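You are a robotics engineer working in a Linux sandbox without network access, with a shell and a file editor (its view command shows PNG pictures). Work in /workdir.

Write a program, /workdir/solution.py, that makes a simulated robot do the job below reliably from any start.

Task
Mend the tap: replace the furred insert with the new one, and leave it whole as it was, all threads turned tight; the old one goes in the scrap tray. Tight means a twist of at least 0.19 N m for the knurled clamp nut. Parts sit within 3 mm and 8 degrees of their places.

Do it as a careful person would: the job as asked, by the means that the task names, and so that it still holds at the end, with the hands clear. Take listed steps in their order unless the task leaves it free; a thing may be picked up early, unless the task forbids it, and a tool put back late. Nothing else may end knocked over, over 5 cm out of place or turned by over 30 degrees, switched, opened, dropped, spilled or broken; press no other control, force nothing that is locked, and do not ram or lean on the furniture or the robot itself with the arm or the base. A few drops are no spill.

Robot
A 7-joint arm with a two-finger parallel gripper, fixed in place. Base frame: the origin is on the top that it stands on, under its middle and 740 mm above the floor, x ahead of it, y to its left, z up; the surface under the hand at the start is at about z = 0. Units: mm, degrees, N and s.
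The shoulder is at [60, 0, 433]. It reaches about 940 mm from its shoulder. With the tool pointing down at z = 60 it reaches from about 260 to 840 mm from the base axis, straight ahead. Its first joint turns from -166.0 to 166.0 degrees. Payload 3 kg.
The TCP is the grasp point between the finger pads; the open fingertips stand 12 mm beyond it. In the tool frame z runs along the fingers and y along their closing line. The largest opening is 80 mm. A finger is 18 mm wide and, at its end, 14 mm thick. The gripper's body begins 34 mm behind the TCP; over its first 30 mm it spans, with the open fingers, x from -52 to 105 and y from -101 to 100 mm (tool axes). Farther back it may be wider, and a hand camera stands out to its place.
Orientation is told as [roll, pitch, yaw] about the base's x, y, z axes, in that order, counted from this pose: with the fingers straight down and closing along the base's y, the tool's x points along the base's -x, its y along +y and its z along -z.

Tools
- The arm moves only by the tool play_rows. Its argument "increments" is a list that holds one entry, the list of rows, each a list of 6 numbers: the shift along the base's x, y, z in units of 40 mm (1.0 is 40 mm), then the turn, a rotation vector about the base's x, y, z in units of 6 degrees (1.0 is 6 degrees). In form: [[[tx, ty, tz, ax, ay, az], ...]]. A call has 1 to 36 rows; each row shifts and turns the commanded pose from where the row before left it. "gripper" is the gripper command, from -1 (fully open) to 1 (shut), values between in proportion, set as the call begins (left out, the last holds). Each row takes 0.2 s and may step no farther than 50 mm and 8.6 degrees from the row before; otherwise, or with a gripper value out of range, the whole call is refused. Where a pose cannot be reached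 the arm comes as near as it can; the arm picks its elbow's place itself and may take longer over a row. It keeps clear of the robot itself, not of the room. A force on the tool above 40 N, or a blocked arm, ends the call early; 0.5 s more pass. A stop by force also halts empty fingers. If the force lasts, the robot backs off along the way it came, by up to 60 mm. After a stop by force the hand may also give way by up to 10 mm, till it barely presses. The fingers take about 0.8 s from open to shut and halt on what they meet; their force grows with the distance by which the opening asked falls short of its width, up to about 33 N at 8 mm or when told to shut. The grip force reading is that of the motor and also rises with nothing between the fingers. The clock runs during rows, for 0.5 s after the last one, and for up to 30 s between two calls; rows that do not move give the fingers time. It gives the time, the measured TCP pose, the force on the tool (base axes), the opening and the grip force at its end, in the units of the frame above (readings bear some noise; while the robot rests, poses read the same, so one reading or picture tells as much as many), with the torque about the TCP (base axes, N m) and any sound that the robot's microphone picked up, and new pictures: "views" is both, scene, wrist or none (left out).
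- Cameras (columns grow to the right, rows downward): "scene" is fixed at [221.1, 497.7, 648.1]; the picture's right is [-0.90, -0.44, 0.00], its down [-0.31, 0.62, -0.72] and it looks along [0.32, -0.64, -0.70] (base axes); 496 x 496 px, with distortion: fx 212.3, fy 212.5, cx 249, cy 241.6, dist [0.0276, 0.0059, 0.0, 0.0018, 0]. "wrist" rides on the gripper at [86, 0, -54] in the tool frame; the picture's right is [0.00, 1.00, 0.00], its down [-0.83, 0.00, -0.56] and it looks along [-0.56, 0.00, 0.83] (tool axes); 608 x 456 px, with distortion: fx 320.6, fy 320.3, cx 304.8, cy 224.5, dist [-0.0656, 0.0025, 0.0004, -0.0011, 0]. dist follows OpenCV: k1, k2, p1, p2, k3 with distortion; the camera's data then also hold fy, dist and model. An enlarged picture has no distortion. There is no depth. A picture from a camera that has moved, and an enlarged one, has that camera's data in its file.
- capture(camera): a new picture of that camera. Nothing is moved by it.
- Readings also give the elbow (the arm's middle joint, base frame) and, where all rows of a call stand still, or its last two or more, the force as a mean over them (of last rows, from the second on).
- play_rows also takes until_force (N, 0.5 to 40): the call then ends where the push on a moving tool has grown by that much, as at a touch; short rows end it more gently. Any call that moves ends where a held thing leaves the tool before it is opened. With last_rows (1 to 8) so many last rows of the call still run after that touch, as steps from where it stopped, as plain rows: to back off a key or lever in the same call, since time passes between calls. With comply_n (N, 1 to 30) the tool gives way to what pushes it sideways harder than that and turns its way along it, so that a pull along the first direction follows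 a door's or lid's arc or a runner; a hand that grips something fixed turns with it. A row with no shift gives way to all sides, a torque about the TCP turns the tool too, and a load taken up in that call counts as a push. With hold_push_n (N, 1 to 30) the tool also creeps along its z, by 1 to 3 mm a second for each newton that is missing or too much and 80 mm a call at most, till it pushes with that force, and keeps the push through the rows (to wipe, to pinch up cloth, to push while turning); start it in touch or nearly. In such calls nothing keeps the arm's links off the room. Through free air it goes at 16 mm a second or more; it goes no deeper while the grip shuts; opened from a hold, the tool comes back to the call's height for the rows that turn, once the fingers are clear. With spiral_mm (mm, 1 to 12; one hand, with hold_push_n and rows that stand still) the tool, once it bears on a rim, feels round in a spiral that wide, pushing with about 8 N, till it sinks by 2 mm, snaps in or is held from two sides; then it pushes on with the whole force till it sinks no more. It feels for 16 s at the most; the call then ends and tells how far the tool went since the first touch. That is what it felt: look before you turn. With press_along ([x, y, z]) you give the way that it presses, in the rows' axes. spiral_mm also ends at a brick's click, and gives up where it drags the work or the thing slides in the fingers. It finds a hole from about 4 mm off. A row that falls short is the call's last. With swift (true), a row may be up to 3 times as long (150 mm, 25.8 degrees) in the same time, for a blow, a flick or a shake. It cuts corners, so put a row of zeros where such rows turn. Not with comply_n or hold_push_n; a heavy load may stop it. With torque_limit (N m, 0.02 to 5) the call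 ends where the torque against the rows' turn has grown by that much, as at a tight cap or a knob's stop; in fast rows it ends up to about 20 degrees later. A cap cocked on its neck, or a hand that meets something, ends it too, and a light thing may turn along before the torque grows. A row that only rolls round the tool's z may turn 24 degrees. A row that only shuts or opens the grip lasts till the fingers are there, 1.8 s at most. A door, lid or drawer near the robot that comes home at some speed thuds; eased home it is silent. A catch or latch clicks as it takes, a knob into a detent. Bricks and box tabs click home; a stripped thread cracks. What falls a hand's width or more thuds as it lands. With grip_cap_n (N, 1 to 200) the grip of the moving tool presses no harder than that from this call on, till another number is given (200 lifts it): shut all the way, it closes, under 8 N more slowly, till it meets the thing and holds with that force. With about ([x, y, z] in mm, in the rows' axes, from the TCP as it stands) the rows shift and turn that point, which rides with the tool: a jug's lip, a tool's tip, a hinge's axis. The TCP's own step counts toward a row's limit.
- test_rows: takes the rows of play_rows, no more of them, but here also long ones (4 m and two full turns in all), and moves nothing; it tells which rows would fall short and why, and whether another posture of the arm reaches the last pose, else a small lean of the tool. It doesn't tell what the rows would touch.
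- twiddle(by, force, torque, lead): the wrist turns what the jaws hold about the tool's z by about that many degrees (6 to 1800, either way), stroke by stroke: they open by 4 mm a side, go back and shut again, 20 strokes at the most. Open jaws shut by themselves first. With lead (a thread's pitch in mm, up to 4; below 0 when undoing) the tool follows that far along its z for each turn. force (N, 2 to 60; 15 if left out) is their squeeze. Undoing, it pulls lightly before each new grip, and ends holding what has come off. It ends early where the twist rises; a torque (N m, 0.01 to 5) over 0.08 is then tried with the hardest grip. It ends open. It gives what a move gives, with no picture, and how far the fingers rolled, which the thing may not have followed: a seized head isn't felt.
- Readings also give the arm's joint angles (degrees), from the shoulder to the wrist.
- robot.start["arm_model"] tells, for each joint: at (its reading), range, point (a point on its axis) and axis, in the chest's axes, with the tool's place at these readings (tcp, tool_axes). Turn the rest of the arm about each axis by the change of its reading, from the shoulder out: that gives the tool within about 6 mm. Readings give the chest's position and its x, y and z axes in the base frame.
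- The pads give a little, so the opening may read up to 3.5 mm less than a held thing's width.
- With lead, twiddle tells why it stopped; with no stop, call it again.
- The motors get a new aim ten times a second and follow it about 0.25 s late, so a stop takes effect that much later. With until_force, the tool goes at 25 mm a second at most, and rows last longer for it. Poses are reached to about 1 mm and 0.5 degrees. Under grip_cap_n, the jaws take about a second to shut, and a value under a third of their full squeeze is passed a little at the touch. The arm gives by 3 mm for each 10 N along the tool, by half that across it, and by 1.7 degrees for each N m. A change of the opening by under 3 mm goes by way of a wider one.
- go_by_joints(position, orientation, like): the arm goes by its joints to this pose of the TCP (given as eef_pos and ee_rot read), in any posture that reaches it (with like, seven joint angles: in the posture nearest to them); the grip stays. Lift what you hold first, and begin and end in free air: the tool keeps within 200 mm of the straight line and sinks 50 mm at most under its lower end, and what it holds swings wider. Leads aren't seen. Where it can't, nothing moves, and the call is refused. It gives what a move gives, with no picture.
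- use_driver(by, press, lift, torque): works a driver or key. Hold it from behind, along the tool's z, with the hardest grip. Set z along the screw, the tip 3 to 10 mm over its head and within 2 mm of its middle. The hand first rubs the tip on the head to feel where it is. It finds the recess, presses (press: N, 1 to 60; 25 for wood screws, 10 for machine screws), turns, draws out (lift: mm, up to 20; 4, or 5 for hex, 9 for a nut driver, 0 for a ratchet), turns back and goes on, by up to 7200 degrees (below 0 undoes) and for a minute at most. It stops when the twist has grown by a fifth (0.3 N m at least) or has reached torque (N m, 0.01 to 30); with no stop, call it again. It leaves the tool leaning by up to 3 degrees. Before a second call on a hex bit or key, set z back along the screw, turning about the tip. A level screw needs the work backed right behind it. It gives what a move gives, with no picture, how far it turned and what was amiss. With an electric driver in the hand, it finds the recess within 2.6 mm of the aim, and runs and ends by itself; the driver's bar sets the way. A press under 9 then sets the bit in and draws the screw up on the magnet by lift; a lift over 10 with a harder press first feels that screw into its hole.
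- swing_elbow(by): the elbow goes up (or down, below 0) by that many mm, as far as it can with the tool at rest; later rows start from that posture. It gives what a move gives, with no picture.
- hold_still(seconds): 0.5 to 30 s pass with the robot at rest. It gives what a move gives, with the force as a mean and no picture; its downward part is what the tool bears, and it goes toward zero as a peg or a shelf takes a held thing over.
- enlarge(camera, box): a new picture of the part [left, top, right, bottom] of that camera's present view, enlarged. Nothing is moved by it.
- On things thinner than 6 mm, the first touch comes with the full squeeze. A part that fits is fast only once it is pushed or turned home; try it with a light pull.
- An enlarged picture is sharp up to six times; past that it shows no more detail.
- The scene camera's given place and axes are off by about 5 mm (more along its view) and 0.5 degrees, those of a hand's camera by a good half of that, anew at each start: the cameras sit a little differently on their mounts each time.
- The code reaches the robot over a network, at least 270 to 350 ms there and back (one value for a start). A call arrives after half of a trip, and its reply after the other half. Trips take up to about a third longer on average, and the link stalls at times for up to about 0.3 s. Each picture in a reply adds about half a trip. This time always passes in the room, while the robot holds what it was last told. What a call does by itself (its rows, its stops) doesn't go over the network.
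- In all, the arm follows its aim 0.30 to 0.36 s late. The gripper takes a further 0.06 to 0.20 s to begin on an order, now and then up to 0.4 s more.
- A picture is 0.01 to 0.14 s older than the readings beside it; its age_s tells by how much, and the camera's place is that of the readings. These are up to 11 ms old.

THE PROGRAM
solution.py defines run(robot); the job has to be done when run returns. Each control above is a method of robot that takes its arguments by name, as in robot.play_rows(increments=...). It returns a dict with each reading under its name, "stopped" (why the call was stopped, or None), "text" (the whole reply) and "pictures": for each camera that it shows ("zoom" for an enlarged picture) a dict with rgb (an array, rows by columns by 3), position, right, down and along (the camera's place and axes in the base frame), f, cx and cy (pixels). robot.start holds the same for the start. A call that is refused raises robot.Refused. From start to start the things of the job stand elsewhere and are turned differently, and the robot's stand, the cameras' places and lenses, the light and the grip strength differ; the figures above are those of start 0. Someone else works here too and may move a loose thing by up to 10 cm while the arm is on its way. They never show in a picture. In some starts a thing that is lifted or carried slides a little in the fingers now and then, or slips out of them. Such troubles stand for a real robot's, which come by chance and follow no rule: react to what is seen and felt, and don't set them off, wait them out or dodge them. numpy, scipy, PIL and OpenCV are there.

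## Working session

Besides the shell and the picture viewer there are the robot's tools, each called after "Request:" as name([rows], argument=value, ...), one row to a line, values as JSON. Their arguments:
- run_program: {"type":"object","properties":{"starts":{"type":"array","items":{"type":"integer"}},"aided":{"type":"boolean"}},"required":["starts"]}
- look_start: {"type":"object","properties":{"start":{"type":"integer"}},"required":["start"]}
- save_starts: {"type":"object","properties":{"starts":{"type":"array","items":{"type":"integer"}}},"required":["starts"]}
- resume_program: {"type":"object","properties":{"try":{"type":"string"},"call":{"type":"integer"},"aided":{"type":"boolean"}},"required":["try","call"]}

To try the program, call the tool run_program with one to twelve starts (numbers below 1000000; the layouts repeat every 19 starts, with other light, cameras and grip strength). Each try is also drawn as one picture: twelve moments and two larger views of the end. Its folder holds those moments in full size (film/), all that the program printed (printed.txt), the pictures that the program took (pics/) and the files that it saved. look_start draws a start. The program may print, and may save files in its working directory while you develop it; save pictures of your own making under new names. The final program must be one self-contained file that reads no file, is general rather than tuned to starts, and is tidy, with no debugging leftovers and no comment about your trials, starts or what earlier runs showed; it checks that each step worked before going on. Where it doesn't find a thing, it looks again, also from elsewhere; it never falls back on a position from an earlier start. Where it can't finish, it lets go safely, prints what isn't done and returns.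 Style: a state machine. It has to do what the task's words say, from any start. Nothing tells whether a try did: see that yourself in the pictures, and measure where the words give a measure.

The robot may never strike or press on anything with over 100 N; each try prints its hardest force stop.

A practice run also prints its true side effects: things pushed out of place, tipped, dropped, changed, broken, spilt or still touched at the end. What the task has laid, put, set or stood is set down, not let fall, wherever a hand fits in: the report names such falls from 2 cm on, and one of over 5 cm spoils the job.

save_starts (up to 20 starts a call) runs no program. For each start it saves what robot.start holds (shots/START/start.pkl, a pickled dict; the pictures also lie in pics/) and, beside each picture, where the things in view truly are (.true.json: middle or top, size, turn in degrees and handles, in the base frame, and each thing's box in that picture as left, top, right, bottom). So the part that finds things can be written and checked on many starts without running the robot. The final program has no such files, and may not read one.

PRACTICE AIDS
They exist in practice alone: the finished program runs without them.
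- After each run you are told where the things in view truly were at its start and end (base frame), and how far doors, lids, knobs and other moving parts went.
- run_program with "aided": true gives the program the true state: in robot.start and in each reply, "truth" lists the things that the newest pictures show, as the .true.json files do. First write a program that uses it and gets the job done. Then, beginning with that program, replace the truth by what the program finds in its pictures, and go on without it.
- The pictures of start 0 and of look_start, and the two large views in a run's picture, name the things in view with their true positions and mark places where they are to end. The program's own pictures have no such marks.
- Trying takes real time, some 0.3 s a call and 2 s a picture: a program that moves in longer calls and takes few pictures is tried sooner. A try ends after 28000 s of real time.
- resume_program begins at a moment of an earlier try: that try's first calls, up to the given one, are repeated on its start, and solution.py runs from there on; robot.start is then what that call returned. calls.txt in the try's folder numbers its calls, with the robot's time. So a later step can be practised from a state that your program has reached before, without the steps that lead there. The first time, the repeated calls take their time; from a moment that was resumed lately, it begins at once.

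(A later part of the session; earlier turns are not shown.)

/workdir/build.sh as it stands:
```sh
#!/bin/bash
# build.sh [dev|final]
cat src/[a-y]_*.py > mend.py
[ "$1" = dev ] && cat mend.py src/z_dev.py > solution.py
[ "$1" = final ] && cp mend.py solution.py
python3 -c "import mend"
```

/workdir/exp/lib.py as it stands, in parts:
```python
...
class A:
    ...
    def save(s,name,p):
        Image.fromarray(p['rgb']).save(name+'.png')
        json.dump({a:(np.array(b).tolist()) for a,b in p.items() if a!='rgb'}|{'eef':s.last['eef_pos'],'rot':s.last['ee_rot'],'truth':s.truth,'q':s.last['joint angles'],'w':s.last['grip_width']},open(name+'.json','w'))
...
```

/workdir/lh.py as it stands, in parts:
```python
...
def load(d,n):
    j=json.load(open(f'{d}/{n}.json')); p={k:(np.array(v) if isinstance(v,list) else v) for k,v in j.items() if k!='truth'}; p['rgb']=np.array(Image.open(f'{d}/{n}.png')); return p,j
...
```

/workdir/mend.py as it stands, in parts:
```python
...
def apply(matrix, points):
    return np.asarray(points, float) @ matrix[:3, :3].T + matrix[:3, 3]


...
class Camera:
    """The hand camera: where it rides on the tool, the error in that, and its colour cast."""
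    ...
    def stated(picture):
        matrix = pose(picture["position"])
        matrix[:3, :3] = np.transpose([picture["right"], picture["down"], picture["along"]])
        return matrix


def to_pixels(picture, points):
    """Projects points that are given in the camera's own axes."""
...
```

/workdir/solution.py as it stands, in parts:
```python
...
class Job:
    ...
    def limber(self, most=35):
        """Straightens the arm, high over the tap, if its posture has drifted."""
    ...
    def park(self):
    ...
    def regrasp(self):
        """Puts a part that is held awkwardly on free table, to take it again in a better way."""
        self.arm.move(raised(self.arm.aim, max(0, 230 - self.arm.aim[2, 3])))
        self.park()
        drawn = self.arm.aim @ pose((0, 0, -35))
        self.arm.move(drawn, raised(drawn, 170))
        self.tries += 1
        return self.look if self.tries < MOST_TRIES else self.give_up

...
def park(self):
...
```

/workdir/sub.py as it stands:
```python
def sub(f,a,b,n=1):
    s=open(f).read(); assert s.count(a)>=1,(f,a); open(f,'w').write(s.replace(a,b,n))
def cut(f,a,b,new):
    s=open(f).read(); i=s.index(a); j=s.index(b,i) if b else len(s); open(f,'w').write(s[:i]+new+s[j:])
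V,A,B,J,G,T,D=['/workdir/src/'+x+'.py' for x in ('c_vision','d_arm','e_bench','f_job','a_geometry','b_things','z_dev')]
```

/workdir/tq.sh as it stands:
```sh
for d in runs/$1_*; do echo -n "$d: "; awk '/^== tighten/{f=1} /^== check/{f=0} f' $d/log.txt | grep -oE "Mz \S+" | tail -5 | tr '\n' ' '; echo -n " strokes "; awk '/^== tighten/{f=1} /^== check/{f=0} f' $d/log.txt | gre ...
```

```bash
cd /workdir; for r in 062 063; do echo $r dangles $(cat runs/${r}_start*/log.txt | grep -c "== dangle") slips $(cat runs/${r}_start*/log.txt | grep -c "Slipped the lever"); for f in runs/${r}_start*/log.txt; do grep -oE "^(== dangle|DROP|== check|== give_up)" $f | sed 's/== dangle/d/; s/DROP/|/; s/== check/./; s/== give_up/X/' | tr -d '\n'; echo -n "  "; done; echo; done; echo; grep -B14 -A14 -m1 "OutOfReach" runs/063_start421/log.txt | cut -c1-330; tail -6 runs/063_start421/log.txt | cut -c1-330; for s in 402 415; do echo "## $s"; grep "identify" runs/063_start$s/log.txt | tail -n +3 | head -14 | sed -E 's/\[(0\.[0-9]*)[0-9, .]*\]/\1/' | cut -c1-150; done
```

```text
062 dangles 19 slips 2
|d|ddd.  |dd|.  |d|.  |d|.  |dd|dd.  |dX  ||.  |X  |d|.  |X  |dddd|d.  ||.  
063 dangles 18 slips 0
|d|d.  |d|X  |d|.  |d|.  |d|d.  ||d.  |d|d.  |d|X  |d|dd.  |dd|d.  |dX  .  

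71  n21 {'until_f': 8, 'gripper': -0.58} t 138.2 p [240.3, 204.1, 55.9] e [ 1.7 -0.5 -1.1] r [0.0, -0.1, 48.4] F [0.9, 0.1, 0.3] Mz 0.01 w 62.8 f 0.1 j 48 34 0 167 1 -21 -1  
72  n6  t 140.5 p [240.3, 205.0, 41.2] e [ 1.7  0.4 -0.8] r [0.0, -0.1, 48.4] F [-0.7, -0.5, 0.0] Mz -0.04 w 62.8 f 0.2 j 48 37 1 165 1 -23 -1  
73  n3  t 142.1 p [239.0, 204.5, 42.2] e [ 0.4 -0.1  0.2] r [0.0, -0.1, 48.4] F [0.6, -0.1, -0.2] Mz 0.01 w 62.8 f 0.1 j 48 37 1 166 1 -23 -0  
74  n8 {'until_f': 10} t 144.8 p [237.9, 204.9, 15.3] e [-0.9  0.3  0.3] r [0.0, -0.1, 48.4] F [-0.4, 0.1, 0.2] Mz -0.02 w 62.8 f 0.0 j 48 44 1 162 1 -26 -0  
75  n1 {'grip_ca': 4, 'gripper': 1.0} t 149.2 p [238.0, 204.8, 15.1] e [-0.8  0.2  0.1] r [0.0, -0.1, 48.4] F [-0.2, -0.5, 0.5] Mz -0.04 w 18.0 f 2.5 j 48 44 1 162 1 -26 -0  
== dangle lever tries 1
76  n19 {'until_f': 10} t 154.0 p [238.7, 204.6, 105.6] e [-0.1  0.   0.6] r [0.0, -0.1, 48.4] F [0.7, -0.2, -1.5] Mz 0.02 w 18.0 f 2.6 j 48 19 1 173 2 -12 -1  
77  n23  t 160.3 p [308.5, 284.6, 241.0] e [-0.7 -0.6  1. ] r [0.0, -27.8, 48.5] F [-0.3, -0.4, -1.8] Mz -0.01 w 18.0 f 2.9 j 120 -5 -65 174 21 -21 -16  
78  n2 {'grip_ca': 200, 'gripper': 1.0} t 161.7 p [308.5, 284.6, 240.9] e [-0.7 -0.6  0.9] r [0.0, -27.8, 48.5] F [0.2, 1.4, -0.6] Mz -0.02 w 17.6 f 28.5 j 120 -5 -65 174 21 -21 -16  
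79    pic 025_dangle_lever
== regrasp lever tries 1
80  n1  t 163.7 p [308.5, 284.6, 241.0] e [-0.7 -0.6  1. ] r [0.0, -27.8, 48.5] F [0.1, 0.7, -1.3] Mz 0.01 w 17.6 f 28.9 j 120 -5 -65 174 21 -21 -16  
== park lever tries 1
82  n20  t 168.1 p [368.0, 259.3, 300.4] e [-98.6  51.3 133.3] r [9.4, -11.1, 28.8] F [0.5, 0.3, -1.3] Mz -0.01 w 17.6 f 29.4 j 152 -16 -108 130 164 -33 -156  ['out of reach, approached as far as the arm can: row 8 (row 8: joint 5, 6 at its end (1 is at the shoulder); short by 14.0 mm and 6.0 degrees)']
!! OutOfReach a pose was out of reach
!! OutOfReach a pose was out of reach
== back_off lever tries 2
== lift lever tries 2
83  n6 {'until_f': 15} t 170.3 p [366.7, 257.0, 319.4] e [-1.3 -2.3 -6. ] r [9.1, -13.6, 28.7] F [0.4, -0.6, -0.7] Mz -0.03 w 17.6 f 29.3 j 139 -14 -96 131 165 -33 -157  
84  n14  t 171.6 p [366.3, 255.7, 327.2] e [ 11.4 -68.  -62.8] r [9.1, -14.7, 28.7] F [-0.4, 0.5, -1.1] Mz 0.0 w 17.6 f 28.9 j 133 -14 -89 132 165 -32 -157  ['out of reach, approached as far as the arm can: row 1 (row 1: joint 5, 6 at its end (1 is at the shoulder); short by 8.0 mm and 1.0 degrees)']
85    go_by_joints refused it found no way there; nothing moved [132.6, -13.8, -89.3, 132.0, 164.8, -32.5, -156.8]
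!! Refused it found no way there; nothing moved
== back_off lever tries 3
== lift lever tries 3
86  n6 {'until_f': 15} t 173.6 p [365.5, 254.1, 335.6] e [ -0.8  -1.6 -16.6] r [9.0, -15.6, 28.3] F [-0.2, -0.5, -1.2] Mz 0.0 w 17.6 f 28.9 j 126 -13 -83 132 165 -33 -156  ['out of reach, approached as far as the arm can: row 3 (row 3: joint 5, 6 at its end (1 is at the shoulder); short by 6.0 mm and 1.0 degrees)']
!! OutOfReach a pose was out of reach
87  n15  t 174.8 p [365.5, 254.0, 339.8] e [ 10.6 -69.7 -50.2] r [8.9, -16.4, 28.3] F [0.0, 0.3, -1.8] Mz 0.01 w 17.6 f 29.2 j 122 -13 -79 133 165 -32 -156  ['out of reach, approached as far as the arm can: row 1 (row 1: joint 5, 6 at its end (1 is at the shoulder); short by 9.0 mm and 1.0 degrees)']
88    go_by_joints refused it found no way there; nothing moved [122.5, -13.3, -78.9, 132.8, 164.6, -32.5, -156.0]
!! Refused it found no way there; nothing moved
116  n36 {'until_f': 4} t 220.4 p [362.0, 252.0, 169.8] e [ 0.8 -0.4 -3.8] r [10.2, -22.4, 27.3] F [-0.1, 0.1, -1.5] Mz 0.01 w 17.6 f 29.3 j 119 30 -64 154 121 26 -84  
117  n36 {'until_f': 4} t 225.1 p [361.7, 251.5, 119.6] e [ 0.5 -0.9 52.4] r [10.2, -22.5, 27.3] F [1.6, 0.0, 1.2] Mz 0.02 w 17.6 f 28.5 j 112 42 -56 150 131 34 -88 STOP stopped in row 19: the force on the tool changed b 
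118  n1 {'gripper': -0.1} t 226.6 p [361.7, 251.4, 119.5] e [ 0.5 -1.  -0.1] r [10.2, -22.5, 27.3] F [0.4, -1.0, -0.3] Mz -0.01 w 43.8 f 0.0 j 112 42 -56 150 131 34 -88  
119  n11 {'until_f': 15} t 229.8 p [361.3, 252.0, 169.4] e [ 0.1 -0.4 -0.2] r [10.3, -22.5, 27.3] F [-0.4, 0.0, -1.0] Mz 0.0 w 43.8 f 0.0 j 118 30 -64 153 122 26 -85  
== finish lever tries 13
120  n7  t 232.4 p [360.5, 251.9, 341.2] e [-0.7 -0.5  1.2] r [10.2, -22.5, 27.4] F [-0.1, 0.4, -0.7] Mz 0.02 w 43.8 f 0.0 j 119 -28 -65 144 129 -33 -118  
## 402
    identify lever guess (354.7 323.3 164.5 y45.0 t0.0) -> None 0.19 TRUE [375.0, 461.0, 16.0] y-31.0 t176
    identify lever guess (321.1 360.3 10.0 y0.0 t7.0) -> None 0.12 TRUE [375.0, 461.0, 16.0] y-31.0 t176
    identify lever guess (397.5 350.4 10.0 y0.0 t7.0) -> None 0.31 TRUE [375.0, 461.0, 16.0] y-31.0 t176
    identify lever guess (313.1 500.7 2.5 y0.0 t7.0) -> None 0.27 TRUE [375.0, 461.0, 16.0] y-31.0 t176
    identify lever guess (334.0 478.3 2.5 y0.0 t7.0) -> None 0.31 TRUE [375.0, 461.0, 16.0] y-31.0 t176
    identify lever guess (209.6 565.6 2.5 y0.0 t7.0) -> None 0.26 TRUE [375.0, 461.0, 16.0] y-31.0 t176
    identify lever guess (446.5 414.8 10.0 y0.0 t7.0) -> None 0.33 TRUE [375.0, 461.0, 16.0] y-31.0 t176
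    identify lever guess (127.3 175.9 2.5 y0.0 t7.0) -> None 0.16 TRUE [375.0, 461.0, 16.0] y-31.0 t176
    identify lever guess (414.4 370.0 10.0 y0.0 t7.0) -> None 0.3 TRUE [375.0, 461.0, 16.0] y-31.0 t176
    identify lever guess (354.7 323.3 164.5 y45.0 t0.0) -> None 0.17 TRUE [375.0, 461.0, 16.0] y-31.0 t176
    identify lever guess (397.7 350.4 10.0 y0.0 t7.0) -> None 0.28 TRUE [375.0, 461.0, 16.0] y-31.0 t176
    identify lever guess (319.2 358.5 10.0 y0.0 t7.0) -> None 0.14 TRUE [375.0, 461.0, 16.0] y-31.0 t176
    identify lever guess (441.0 405.9 10.0 y0.0 t7.0) -> None 0.33 TRUE [375.0, 461.0, 16.0] y-31.0 t176
    identify lever guess (312.7 501.2 2.5 y0.0 t7.0) -> None 0.27 TRUE [375.0, 461.0, 16.0] y-31.0 t176
## 415
    identify lever guess (-65.3 -479.2 2.5 y0.0 t7.0) -> (-64.6 -479.2 25.6 y-47.8 t175.0) 0.85 TRUE [-42.0, -505.0, 11.0] y-48.0 t176
    identify lever guess (230.3 -629.9 2.5 y0.0 t7.0) -> (229.8 -629.6 25.0 y-0.9 t180.0) 0.7 TRUE [265.0, -629.0, 11.0] y0.0 t176
    identify lever guess (72.5 -620.6 164.5 y89.9 t0.0) -> None 0.2 TRUE [-101.0, -578.0, 11.0] y96.0 t7
    identify lever guess (43.6 -519.8 10.0 y0.0 t7.0) -> None 0.25 TRUE [-101.0, -578.0, 11.0] y96.0 t7
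    identify lever guess (83.8 -577.6 10.0 y0.0 t7.0) -> None 0.22 TRUE [-101.0, -578.0, 11.0] y96.0 t7
    identify lever guess (59.4 -574.4 10.0 y0.0 t7.0) -> None 0.2 TRUE [-101.0, -578.0, 11.0] y96.0 t7
    identify lever guess (111.9 -404.1 2.5 y0.0 t7.0) -> None 0.24 TRUE [-101.0, -578.0, 11.0] y96.0 t7
    identify lever guess (77.9 -501.1 10.0 y0.0 t7.0) -> None 0.36 TRUE [-101.0, -578.0, 11.0] y96.0 t7
    identify lever guess (42.6 -494.5 10.0 y0.0 t7.0) -> None 0.29 TRUE [-101.0, -578.0, 11.0] y96.0 t7
    identify lever guess (75.7 -409.3 2.5 y0.0 t7.0) -> None 0.23 TRUE [-101.0, -578.0, 11.0] y96.0 t7
    identify lever guess (-6.4 -408.2 2.5 y0.0 t7.0) -> None 0.3 TRUE [-101.0, -578.0, 11.0] y96.0 t7
    identify lever guess (72.5 -620.6 164.5 y89.9 t0.0) -> None 0.24 TRUE [-101.0, -578.0, 11.0] y96.0 t7
    identify lever guess (43.6 -521.4 10.0 y0.0 t7.0) -> None 0.25 TRUE [-101.0, -578.0, 11.0] y96.0 t7
    identify lever guess (72.6 -585.4 10.0 y0.0 t7.0) -> None 0.2 TRUE [-101.0, -578.0, 11.0] y96.0 t7
```

```bash
cd /workdir; python3 - <<'EOF'
import json,glob
for s in (402,415):
    last=None; hist=[]
    for f in sorted(glob.glob(f'runs/063_start{s}/[0-9]*.json')):
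        d=json.load(open(f)); t=d['truth'].get('leaflet'); hist.append((f.split('/')[-1][:3],[round(x) for x in d['eef']]))
        if t:
            c=t.get('centre')
            if last and abs(c[0]-last[0])+abs(c[1]-last[1])>2: print(s,last,'->',c,hist[-5::2])
            last=c
EOF
```

```text
402 [356.0, 695.0, 133.0] -> [350.0, 710.0, 133.0] [('009', [355, 323, 260]), ('011', [355, 324, 260]), ('013', [355, 324, 288])]
402 [350.0, 710.0, 133.0] -> [351.0, 718.0, 133.0] [('021', [184, 468, 250]), ('023', [185, 468, 250]), ('025', [166, 463, 239])]
415 [-185.0, -433.0, 133.0] -> [-193.0, -433.0, 133.0] [('009', [73, -620, 261]), ('011', [73, -620, 261]), ('013', [72, -620, 291])]
415 [-193.0, -433.0, 133.0] -> [-203.0, -435.0, 133.0] [('021', [47, -461, 286]), ('023', [48, -461, 287]), ('025', [48, -461, 350])]
415 [-203.0, -435.0, 133.0] -> [-217.0, -434.0, 133.0] [('029', [46, -463, 287]), ('031', [47, -461, 288]), ('033', [228, -630, 350])]
```

```bash
cd /workdir; python3 - <<'EOF'
from sub import *
sub(J,'''230 - self.arm.aim[2, 3])))
        self.park()
''','''230 - self.arm.aim[2, 3])))
        self.limber(50)
        self.park()
''')
EOF
./build.sh final; cp solution.py final_064.py; cp -r src src_v10; awk 'length>100' solution.py; diff final_059.py solution.py; python3 -m pyflakes solution.py 2>&1 | head; md5sum solution.py
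```

```text
212c212
< HANDLE_END = (62, 0, 15)
---
> HANDLE_PIVOT, HANDLE_END = (62, 0, 15), (78, 0, 15)
269,271c269,276
<     def is_held_by(self, opening):
<         """Whether fingers that have shut to an opening can be holding it."""
<         return opening > 6 if self.handle and not self.stands else abs(opening - self.width) < 3.5
---
>     def is_by_handle(self, tool):
>         return bool(self.handle) and apart(tool, self.pose) > self.handle
> 
>     def is_held_by(self, tool, opening):
>         """Whether fingers that have shut to an opening at a pose can be holding it."""
>         if self.is_by_handle(tool) or self.handle and not self.stands:
>             return opening > 6
>         return abs(opening - self.width) < 3.5
894c899
<         if not part.is_held_by(self.opening):
---
>         if not part.is_held_by(self.tool, self.opening):
943a949
> LEVER_LEANS = (0, -14, 14, -STOOP, STOOP, 34)
1122,1123c1128,1129
<     def lever_grips(part, spot):
<         """(merit, pose) pairs for taking the fallen lever from above at a spot of it."""
---
>     def lever_grips(part, spot, lowest, leans=(0,), turns=(0, 180)):
>         """(merit, pose) pairs for taking the lever at a spot, with the TCP over a least height."""
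1125,1126c1131,1133
<         for turn in (0, 180):
<             yield 0, pose((x, y, max(z + 5, 14)), yaw_of(part.pose) + turn) @ DOWN
---
>         for turn, lean in product(turns, leans):
>             tool = pose((x, y, max(z + 5, lowest + abs(lean) / 14)), yaw_of(part.pose) + turn)
>             yield -0.3 * abs(lean) - 0.1 * abs(wrap(turn, 180)), tool @ DOWN @ pose(pitch=lean)
1131c1138
<         The second set is for where the hand is short of room.
---
>         The later sets are for where the hand is short of room.
1132a1140
>         hub = (0, 0, part.waist)
1134,1139c1142,1154
<             return [(self.upright_grips(part, (0,)), 8),
<                     (self.upright_grips(part, (0, -15, 15, -22, 22, -28, 28)), -3)]
<         if part.handle:
<             return [(self.lever_grips(part, HANDLE_END), 8),
<                     (self.lever_grips(part, (0, 0, part.waist)), 2)]
<         return [(self.fallen_grips(part, (STOOP,)), 5), (self.fallen_grips(part, (0, 20, -25)), 2)]
---
>             yield self.upright_grips(part, (0,)), 8
>             yield self.upright_grips(part, (0, -15, 15, -22, 22, -28, 28)), -3
>         elif part.handle:
>             yield self.lever_grips(part, HANDLE_PIVOT, 14), 8
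>             yield self.lever_grips(part, hub, 22, LEVER_LEANS), 2
>         else:
>             yield self.fallen_grips(part, (STOOP,)), 5
>             yield self.fallen_grips(part, (0, 20, -25)), 2
>         if part.handle and tilt_of(part.pose) > 165:
>             crest = part.pose[2, 3] + 3
>             yield self.lever_grips(part, hub, crest, LEVER_LEANS + (40,), range(0, 360, 15)), 2
>         if part.handle and not self.on_tap(part):
>             yield self.lever_grips(part, HANDLE_END, 21, LEVER_LEANS), 2
1234c1249,1250
<             lean = 0
---
>             lean, _ = ranked((lean, (DOWN @ pose(pitch=lean) @ arm.held @ inv(rest))[2, 2])
>                              for lean, rest in product(LEVER_LEANS, part.rests(1)))[0]
1247c1263
<         grips, least = self.grips(replace(part, pose=part.settled(placed)))[0]
---
>         grips, least = next(self.grips(replace(part, pose=part.settled(placed))))
1367,1368c1383,1384
<         obstacles = np.vstack([bench.solids(self.part), bench.clutter])
<         wary = self.tries > 0 and clearance(goal, width, obstacles) < 12
---
>         wary = self.tries > 0 and (clearance(goal, width, bench.solids(self.part)) < 12
>                                    or clearance(goal, width, bench.clutter) < 50)
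1394c1410,1411
<         self.travel(raised(self.bench.grasp(part, self.arm), HOVER), WIDE_OPEN)
---
>         self.head_for(self.bench.grasp(part, self.arm), HOVER, WIDE_OPEN)
>         self.bench.barred.pop()
1556,1558c1573,1575
<         by_handle = part.handle and apart(tool, part.pose) > part.handle
<         arm.shut_on(part, LIGHT if by_handle else HARD)
<         return self.dangle if by_handle else self.lift
---
>         at_pivot = part.handle and apart(tool, part.pose @ pose(HANDLE_PIVOT)) < 5
>         arm.shut_on(part, LIGHT if at_pivot else HARD)
>         return self.dangle if at_pivot else self.lift
1578,1579c1595,1596
<         pivot = pose(apply(arm.held, HANDLE_END))
<         if arm.feel(150, 10):
---
>         pivot = pose(apply(arm.held, HANDLE_PIVOT))
>         if arm.feel(105, 10):
1582c1599
<         high = raised(arm.aim, 160)
---
>         high = raised(arm.aim, 135)
1646c1663,1664
<             arm.move(pose(-90 * heading(yaw_of(part.pose))) @ arm.aim, wary=True)
---
>             draw = 90 if part.is_by_handle(arm.tool) else -90
>             arm.move(pose(draw * heading(yaw_of(part.pose))) @ arm.aim, wary=True)
1650c1668,1669
<         return self.deliver if tilt_of(self.arm.held @ DOWN) < 10 else self.regrasp
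---
>         awkward = tilt_of(self.arm.held @ DOWN) >= 10 or self.part.is_by_handle(self.arm.tool)
>         return self.regrasp if awkward else self.deliver
1662c1681
<         """Puts a part that is held aslant on free table, to take it again in a better way."""
---
>         """Puts a part that is held awkwardly on free table, to take it again in a better way."""
1663a1683
>         self.limber(50)
python3.13: No module named pyflakes
0b6c25cb59d42a28c2129a4a39a6e31d  solution.py
```

Request:
run_program(starts=[447,448,449,450,451,452,453,454,455,456,457,458])

```text
start 447: the program ran to its end; ended at 582 s after 278 calls; force stops 0; side effects: none; picture: runs/064_start447/film.png
truly, at the start (base frame, mm): new insert middle [512.0, 261.0, 14.0], turned -48.0 degrees; tap shroud middle [635.0, 171.0, 121.0], turned -135.0 degrees; heat stop ring middle [635.0, 171.0, 160.0], turned -135.0 degrees; tap lever middle [609.0, 145.0, 176.0], turned -135.0 degrees; scrap tray top [437.0, -69.0, 4.0], turned -135.0 degrees
truly, at the end (base frame, mm): tap shroud middle [635.0, 172.0, 121.0], turned -135.0 degrees; tap lever middle [609.0, 145.0, 175.0], turned -135.0 degrees; furred insert middle [435.0, -67.0, 18.0], turned 150.0 degrees; scrap tray top [437.0, -69.0, 4.0], turned -135.0 degrees; leaflet middle [662.0, -193.0, 133.0], turned -121.0 degrees

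start 448: the program ran to its end; ended at 699 s after 328 calls; force stops 0; side effects: none; picture: runs/064_start448/film.png
truly, at the start (base frame, mm): new insert middle [312.0, 557.0, 14.0], turned 147.0 degrees; tap shroud middle [143.0, 465.0, 121.0], turned 45.0 degrees; tap lever middle [169.0, 491.0, 176.0], turned 45.0 degrees; scrap tray top [341.0, 706.0, 4.0], turned 45.0 degrees
truly, at the end (base frame, mm): tap shroud middle [142.0, 466.0, 121.0], turned 45.0 degrees; heat stop ring middle [143.0, 466.0, 161.0], turned 30.0 degrees; tap lever middle [169.0, 492.0, 175.0], turned 44.0 degrees; furred insert middle [339.0, 708.0, 18.0], turned 45.0 degrees; scrap tray top [341.0, 706.0, 4.0], turned 45.0 degrees; leaflet middle [105.0, 719.0, 133.0], turned 45.0 degrees
Setback: the fingers did not close on the heat stop ring

start 449: the program ran to its end; ended at 585 s after 277 calls; force stops 0; side effects: none; picture: runs/064_start449/film.png
truly, at the start (base frame, mm): new insert middle [352.0, -295.0, 14.0], turned 79.0 degrees; tap shroud middle [419.0, -458.0, 121.0], turned 135.0 degrees; heat stop ring middle [419.0, -458.0, 160.0], turned 135.0 degrees; tap lever middle [392.0, -432.0, 176.0], turned 135.0 degrees; scrap tray top [178.0, -260.0, 4.0], turned 135.0 degrees; scrap tray middle [178.0, -260.0, 13.0], turned 135.0 degrees; leaflet middle [-41.0, -384.0, 133.0], turned 149.0 degrees
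truly, at the end (base frame, mm): tap shroud middle [419.0, -459.0, 121.0], turned 136.0 degrees; heat stop ring middle [418.0, -459.0, 161.0], turned 135.0 degrees; tap lever middle [393.0, -433.0, 175.0], turned 135.0 degrees; furred insert middle [176.0, -262.0, 18.0], turned 30.0 degrees; scrap tray top [178.0, -260.0, 4.0], turned 135.0 degrees

start 450: the program ran to its end; ended at 643 s after 314 calls; force stops 0; side effects: none; picture: runs/064_start450/film.png
truly, at the start (base frame, mm): new insert middle [103.0, 402.0, 14.0], turned 95.0 degrees; tap shroud middle [178.0, 620.0, 121.0], turned -90.0 degrees; heat stop ring middle [178.0, 620.0, 160.0], turned -90.0 degrees; tap lever middle [178.0, 583.0, 176.0], turned -90.0 degrees; scrap tray top [208.0, 310.0, 4.0], turned -90.0 degrees
truly, at the end (base frame, mm): tap shroud middle [178.0, 620.0, 121.0], turned -89.0 degrees; heat stop ring middle [178.0, 620.0, 161.0], turned -87.0 degrees; tap lever middle [178.0, 583.0, 175.0], turned -89.0 degrees; leaflet middle [433.0, 353.0, 133.0], turned -92.0 degrees
Setback: the fingers did not close on the clamp nut

start 451: the program ran to its end; ended at 616 s after 296 calls; force stops 0; side effects: none; picture: runs/064_start451/film.png
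truly, at the start (base frame, mm): new insert middle [587.0, 35.0, 14.0], turned 165.0 degrees; tap shroud middle [480.0, 178.0, 121.0], turned 0.0 degrees; heat stop ring middle [480.0, 178.0, 160.0], turned 0.0 degrees; tap lever middle [517.0, 178.0, 176.0], turned 0.0 degrees; scrap tray top [790.0, 208.0, 4.0], turned 0.0 degrees
truly, at the end (base frame, mm): tap shroud middle [481.0, 178.0, 121.0], turned 0.0 degrees; heat stop ring middle [481.0, 178.0, 161.0], turned 0.0 degrees; tap lever middle [518.0, 177.0, 175.0], turned 0.0 degrees; furred insert middle [790.0, 210.0, 18.0], turned 0.0 degrees; scrap tray top [790.0, 208.0, 4.0], turned 0.0 degrees

start 452: the program ran to its end; ended at 563 s after 276 calls; force stops 0; side effects: none; picture: runs/064_start452/film.png
truly, at the start (base frame, mm): new insert middle [404.0, 21.0, 14.0], turned 51.0 degrees; tap shroud middle [570.0, -78.0, 121.0], turned 180.0 degrees; tap lever middle [533.0, -78.0, 176.0], turned 180.0 degrees; scrap tray top [260.0, -108.0, 4.0], turned 180.0 degrees
truly, at the end (base frame, mm): tap shroud middle [570.0, -78.0, 121.0], turned -179.0 degrees; heat stop ring middle [569.0, -79.0, 161.0], turned -179.0 degrees; tap lever middle [532.0, -79.0, 175.0], turned -180.0 degrees; furred insert middle [261.0, -115.0, 18.0], turned 45.0 degrees; scrap tray top [260.0, -108.0, 4.0], turned 180.0 degrees

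start 453: the program ran to its end; ended at 650 s after 293 calls; force stops 0; side effects: none; picture: runs/064_start453/film.png
truly, at the start (base frame, mm): new insert middle [87.0, -455.0, 14.0], turned 22.0 degrees; tap shroud middle [72.0, -620.0, 121.0], turned 90.0 degrees; tap lever middle [72.0, -583.0, 176.0], turned 90.0 degrees; scrap tray top [42.0, -310.0, 4.0], turned 90.0 degrees; leaflet middle [-185.0, -433.0, 133.0], turned 95.0 degrees
truly, at the end (base frame, mm): tap shroud middle [72.0, -620.0, 121.0], turned 90.0 degrees; tap lever middle [71.0, -583.0, 175.0], turned 90.0 degrees; leaflet middle [-185.0, -433.0, 133.0], turned 95.0 degrees

start 454: the program ran to its end; ended at 595 s after 289 calls; force stops 0; side effects: none; picture: runs/064_start454/film.png
truly, at the start (base frame, mm): new insert middle [526.0, -332.0, 14.0], turned -122.0 degrees; tap shroud middle [454.0, -423.0, 121.0], turned 135.0 degrees; heat stop ring middle [454.0, -423.0, 160.0], turned 135.0 degrees; tap lever middle [428.0, -397.0, 176.0], turned 135.0 degrees; scrap tray top [380.0, -192.0, 4.0], turned 148.0 degrees; scrap tray middle [380.0, -192.0, 13.0], turned 148.0 degrees
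truly, at the end (base frame, mm): tap shroud middle [454.0, -423.0, 121.0], turned 136.0 degrees; tap lever middle [428.0, -398.0, 175.0], turned 135.0 degrees; furred insert middle [379.0, -195.0, 18.0], turned 165.0 degrees; scrap tray top [380.0, -192.0, 4.0], turned 148.0 degrees; scrap tray middle [380.0, -192.0, 13.0], turned 148.0 degrees

start 455: the program ran to its end; ended at 676 s after 314 calls; force stops 0; side effects: none; picture: runs/064_start455/film.png
truly, at the start (base frame, mm): new insert middle [311.0, 120.0, 14.0], turned 28.0 degrees; tap shroud middle [570.0, -78.0, 121.0], turned 180.0 degrees; heat stop ring middle [570.0, -78.0, 160.0], turned -180.0 degrees; tap lever middle [533.0, -78.0, 176.0], turned 180.0 degrees; scrap tray top [260.0, -108.0, 4.0], turned 180.0 degrees
truly, at the end (base frame, mm): tap shroud middle [570.0, -78.0, 121.0], turned 175.0 degrees; tap lever middle [534.0, -78.0, 175.0], turned -180.0 degrees; furred insert middle [260.0, -116.0, 18.0], turned 45.0 degrees; scrap tray top [260.0, -108.0, 4.0], turned -180.0 degrees
Setback: the fingers did not close on the clamp nut

start 456: the program ran to its end; ended at 610 s after 293 calls; force stops 0; side effects: none; picture: runs/064_start456/film.png
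truly, at the start (base frame, mm): new insert middle [592.0, 452.0, 14.0], turned -59.0 degrees; tap shroud middle [426.0, 253.0, 121.0], turned 45.0 degrees; heat stop ring middle [425.0, 253.0, 160.0], turned 45.0 degrees; tap lever middle [452.0, 279.0, 176.0], turned 45.0 degrees; scrap tray top [695.0, 272.0, 4.0], turned -80.0 degrees
truly, at the end (base frame, mm): tap shroud middle [426.0, 253.0, 121.0], turned 45.0 degrees; heat stop ring middle [425.0, 252.0, 160.0], turned 46.0 degrees; tap lever middle [452.0, 278.0, 176.0], turned 44.0 degrees; furred insert middle [695.0, 274.0, 18.0], turned 15.0 degrees; scrap tray top [695.0, 272.0, 4.0], turned -80.0 degrees; leaflet middle [484.0, 585.0, 133.0], turned 37.0 degrees; scrap tray middle [695.0, 272.0, 13.0], turned -80.0 degrees

start 457: the program ran to its end; ended at 617 s after 291 calls; force stops 0; side effects: none; picture: runs/064_start457/film.png
truly, at the start (base frame, mm): new insert middle [435.0, -280.0, 14.0], turned 18.0 degrees; tap shroud middle [383.0, -493.0, 121.0], turned 135.0 degrees; heat stop ring middle [384.0, -494.0, 160.0], turned 135.0 degrees; tap lever middle [357.0, -467.0, 176.0], turned 135.0 degrees; scrap tray top [309.0, -179.0, 4.0], turned -122.0 degrees; leaflet middle [48.0, -539.0, 133.0], turned 126.0 degrees
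truly, at the end (base frame, mm): tap shroud middle [384.0, -494.0, 121.0], turned 136.0 degrees; tap lever middle [357.0, -469.0, 175.0], turned 137.0 degrees; leaflet middle [48.0, -539.0, 133.0], turned 126.0 degrees

start 458: the program ran to its end; ended at 668 s after 320 calls; force stops 0; side effects: none; picture: runs/064_start458/film.png
truly, at the start (base frame, mm): new insert middle [335.0, 77.0, 14.0], turned -111.0 degrees; tap shroud middle [570.0, -78.0, 121.0], turned 180.0 degrees; heat stop ring middle [570.0, -78.0, 160.0], turned -180.0 degrees; tap lever middle [533.0, -78.0, 176.0], turned 180.0 degrees; scrap tray top [260.0, -108.0, 4.0], turned 180.0 degrees; leaflet middle [327.0, -308.0, 133.0], turned 177.0 degrees
truly, at the end (base frame, mm): tap shroud middle [571.0, -78.0, 121.0], turned 180.0 degrees; heat stop ring middle [570.0, -79.0, 161.0], turned -161.0 degrees; tap lever middle [533.0, -79.0, 175.0], turned -180.0 degrees; furred insert middle [260.0, -115.0, 18.0], turned 57.0 degrees; scrap tray top [260.0, -108.0, 4.0], turned 180.0 degrees; leaflet middle [327.0, -308.0, 133.0], turned 177.0 degrees
Setback: the clamp nut slipped from the fingers
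```

```bash
cd /workdir; python3 - <<'EOF'
import glob,json,numpy as np
from PIL import Image, ImageDraw
import mend as M
trays={450:(208,310,18),453:(42,-310,18),457:(309,-179,18)}
m=Image.new('RGB',(3*500,2*500))
for i,(s,t) in enumerate(trays.items()):
    hits=[]
    for f in sorted(glob.glob(f'runs/064_start{s}/pics/*.json')):
        if 'scene' in f: continue
        d=json.load(open(f))
        if 'position' not in d: continue
        p=M.apply(M.inv(M.Camera.stated(d)),t); px=M.to_pixels(d,p)
        im=Image.open(f[:-5]+'.png')
        if p[2]>0 and 20<px[0]<im.width-20 and 20<px[1]<im.height-20: hits.append((f,px))
    print(s,[h[0].split('/')[-1][:3] for h in hits], len(glob.glob(f'runs/064_start{s}/pics/*.png')))
    late=[h for h in hits if int(h[0].split('/')[-1][:3])>60]
    z=[h for h in late if 'zoom' in h[0]]
    im=Image.open(z[0][0][:-5]+'.png').convert('RGB'); im.thumbnail((500,500)); ImageDraw.Draw(im).text((4,4),f'{s} '+z[0][0].split('/')[-1],fill='red'); m.paste(im,(i*500,0))
    f=sorted(glob.glob(f'runs/064_start{s}/film/*'))
    im=Image.open(f'runs/064_start{s}/film.png').convert('RGB').crop((120,600,520,1000)).resize((500,500)); m.paste(im,(i*500,500))
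m.save('pics/m.png')
EOF
md5sum solution.py final_064.py
```

```text
450 ['000', '003', '011', '015', '017', '022', '026', '033', '174', '181', '235', '241', '260'] 59
453 ['000', '003', '006', '015', '020', '022', '026', '174', '182', '250'] 51
457 ['000', '003', '006', '020', '023', '027', '029', '177', '185', '232'] 50
0b6c25cb59d42a28c2129a4a39a6e31d  solution.py
0b6c25cb59d42a28c2129a4a39a6e31d  final_064.py
```

View /workdir/pics/m.png

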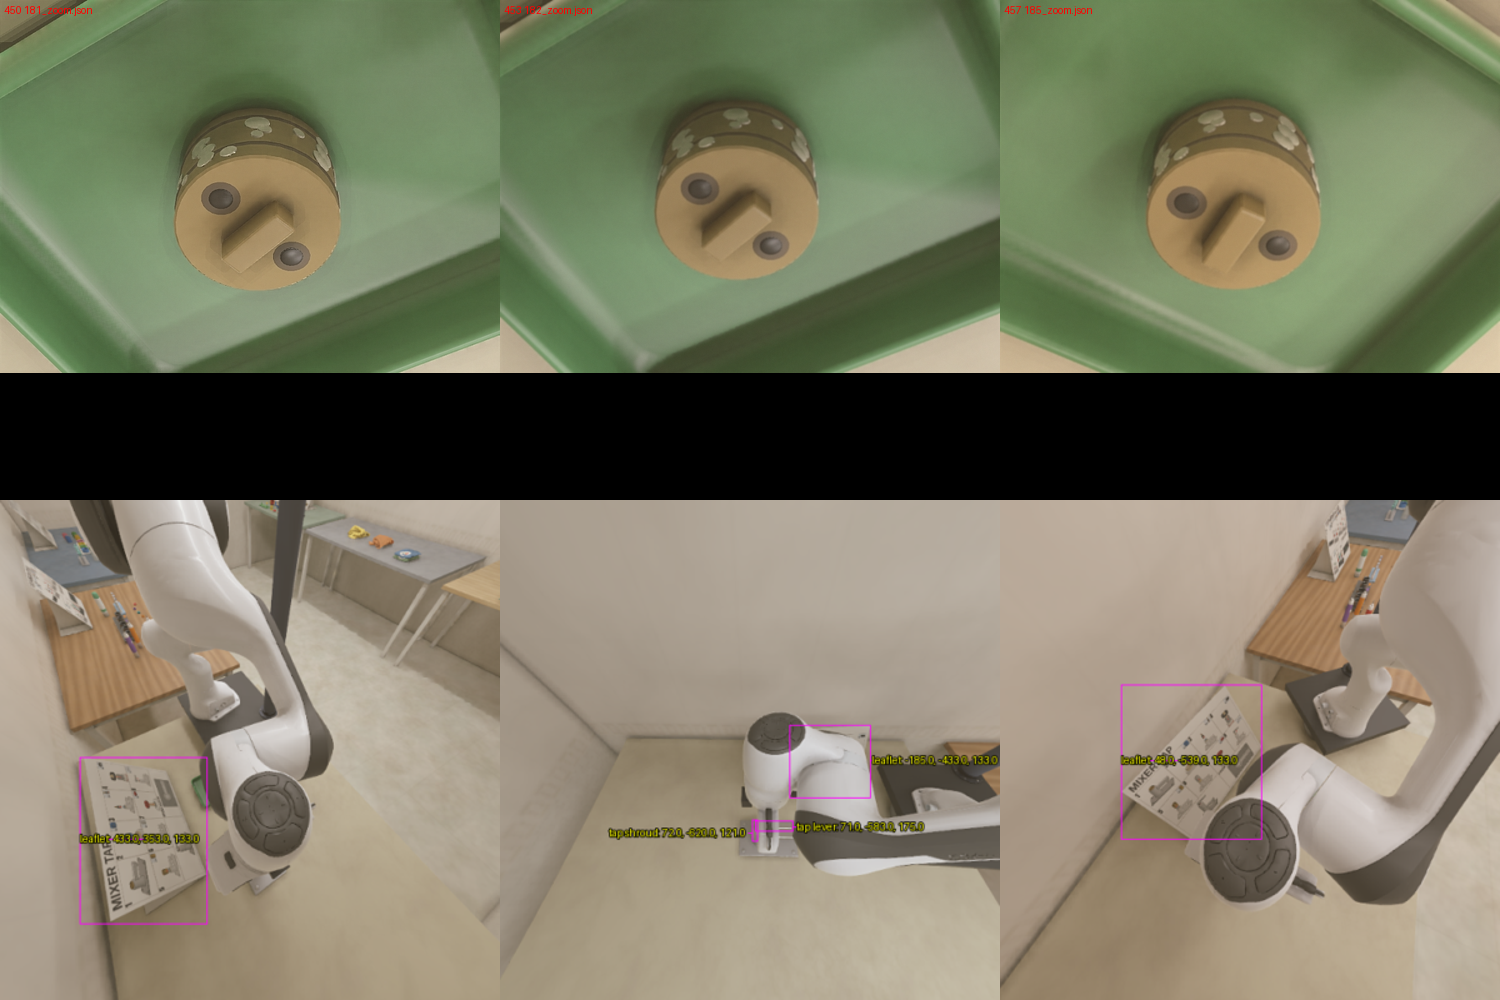

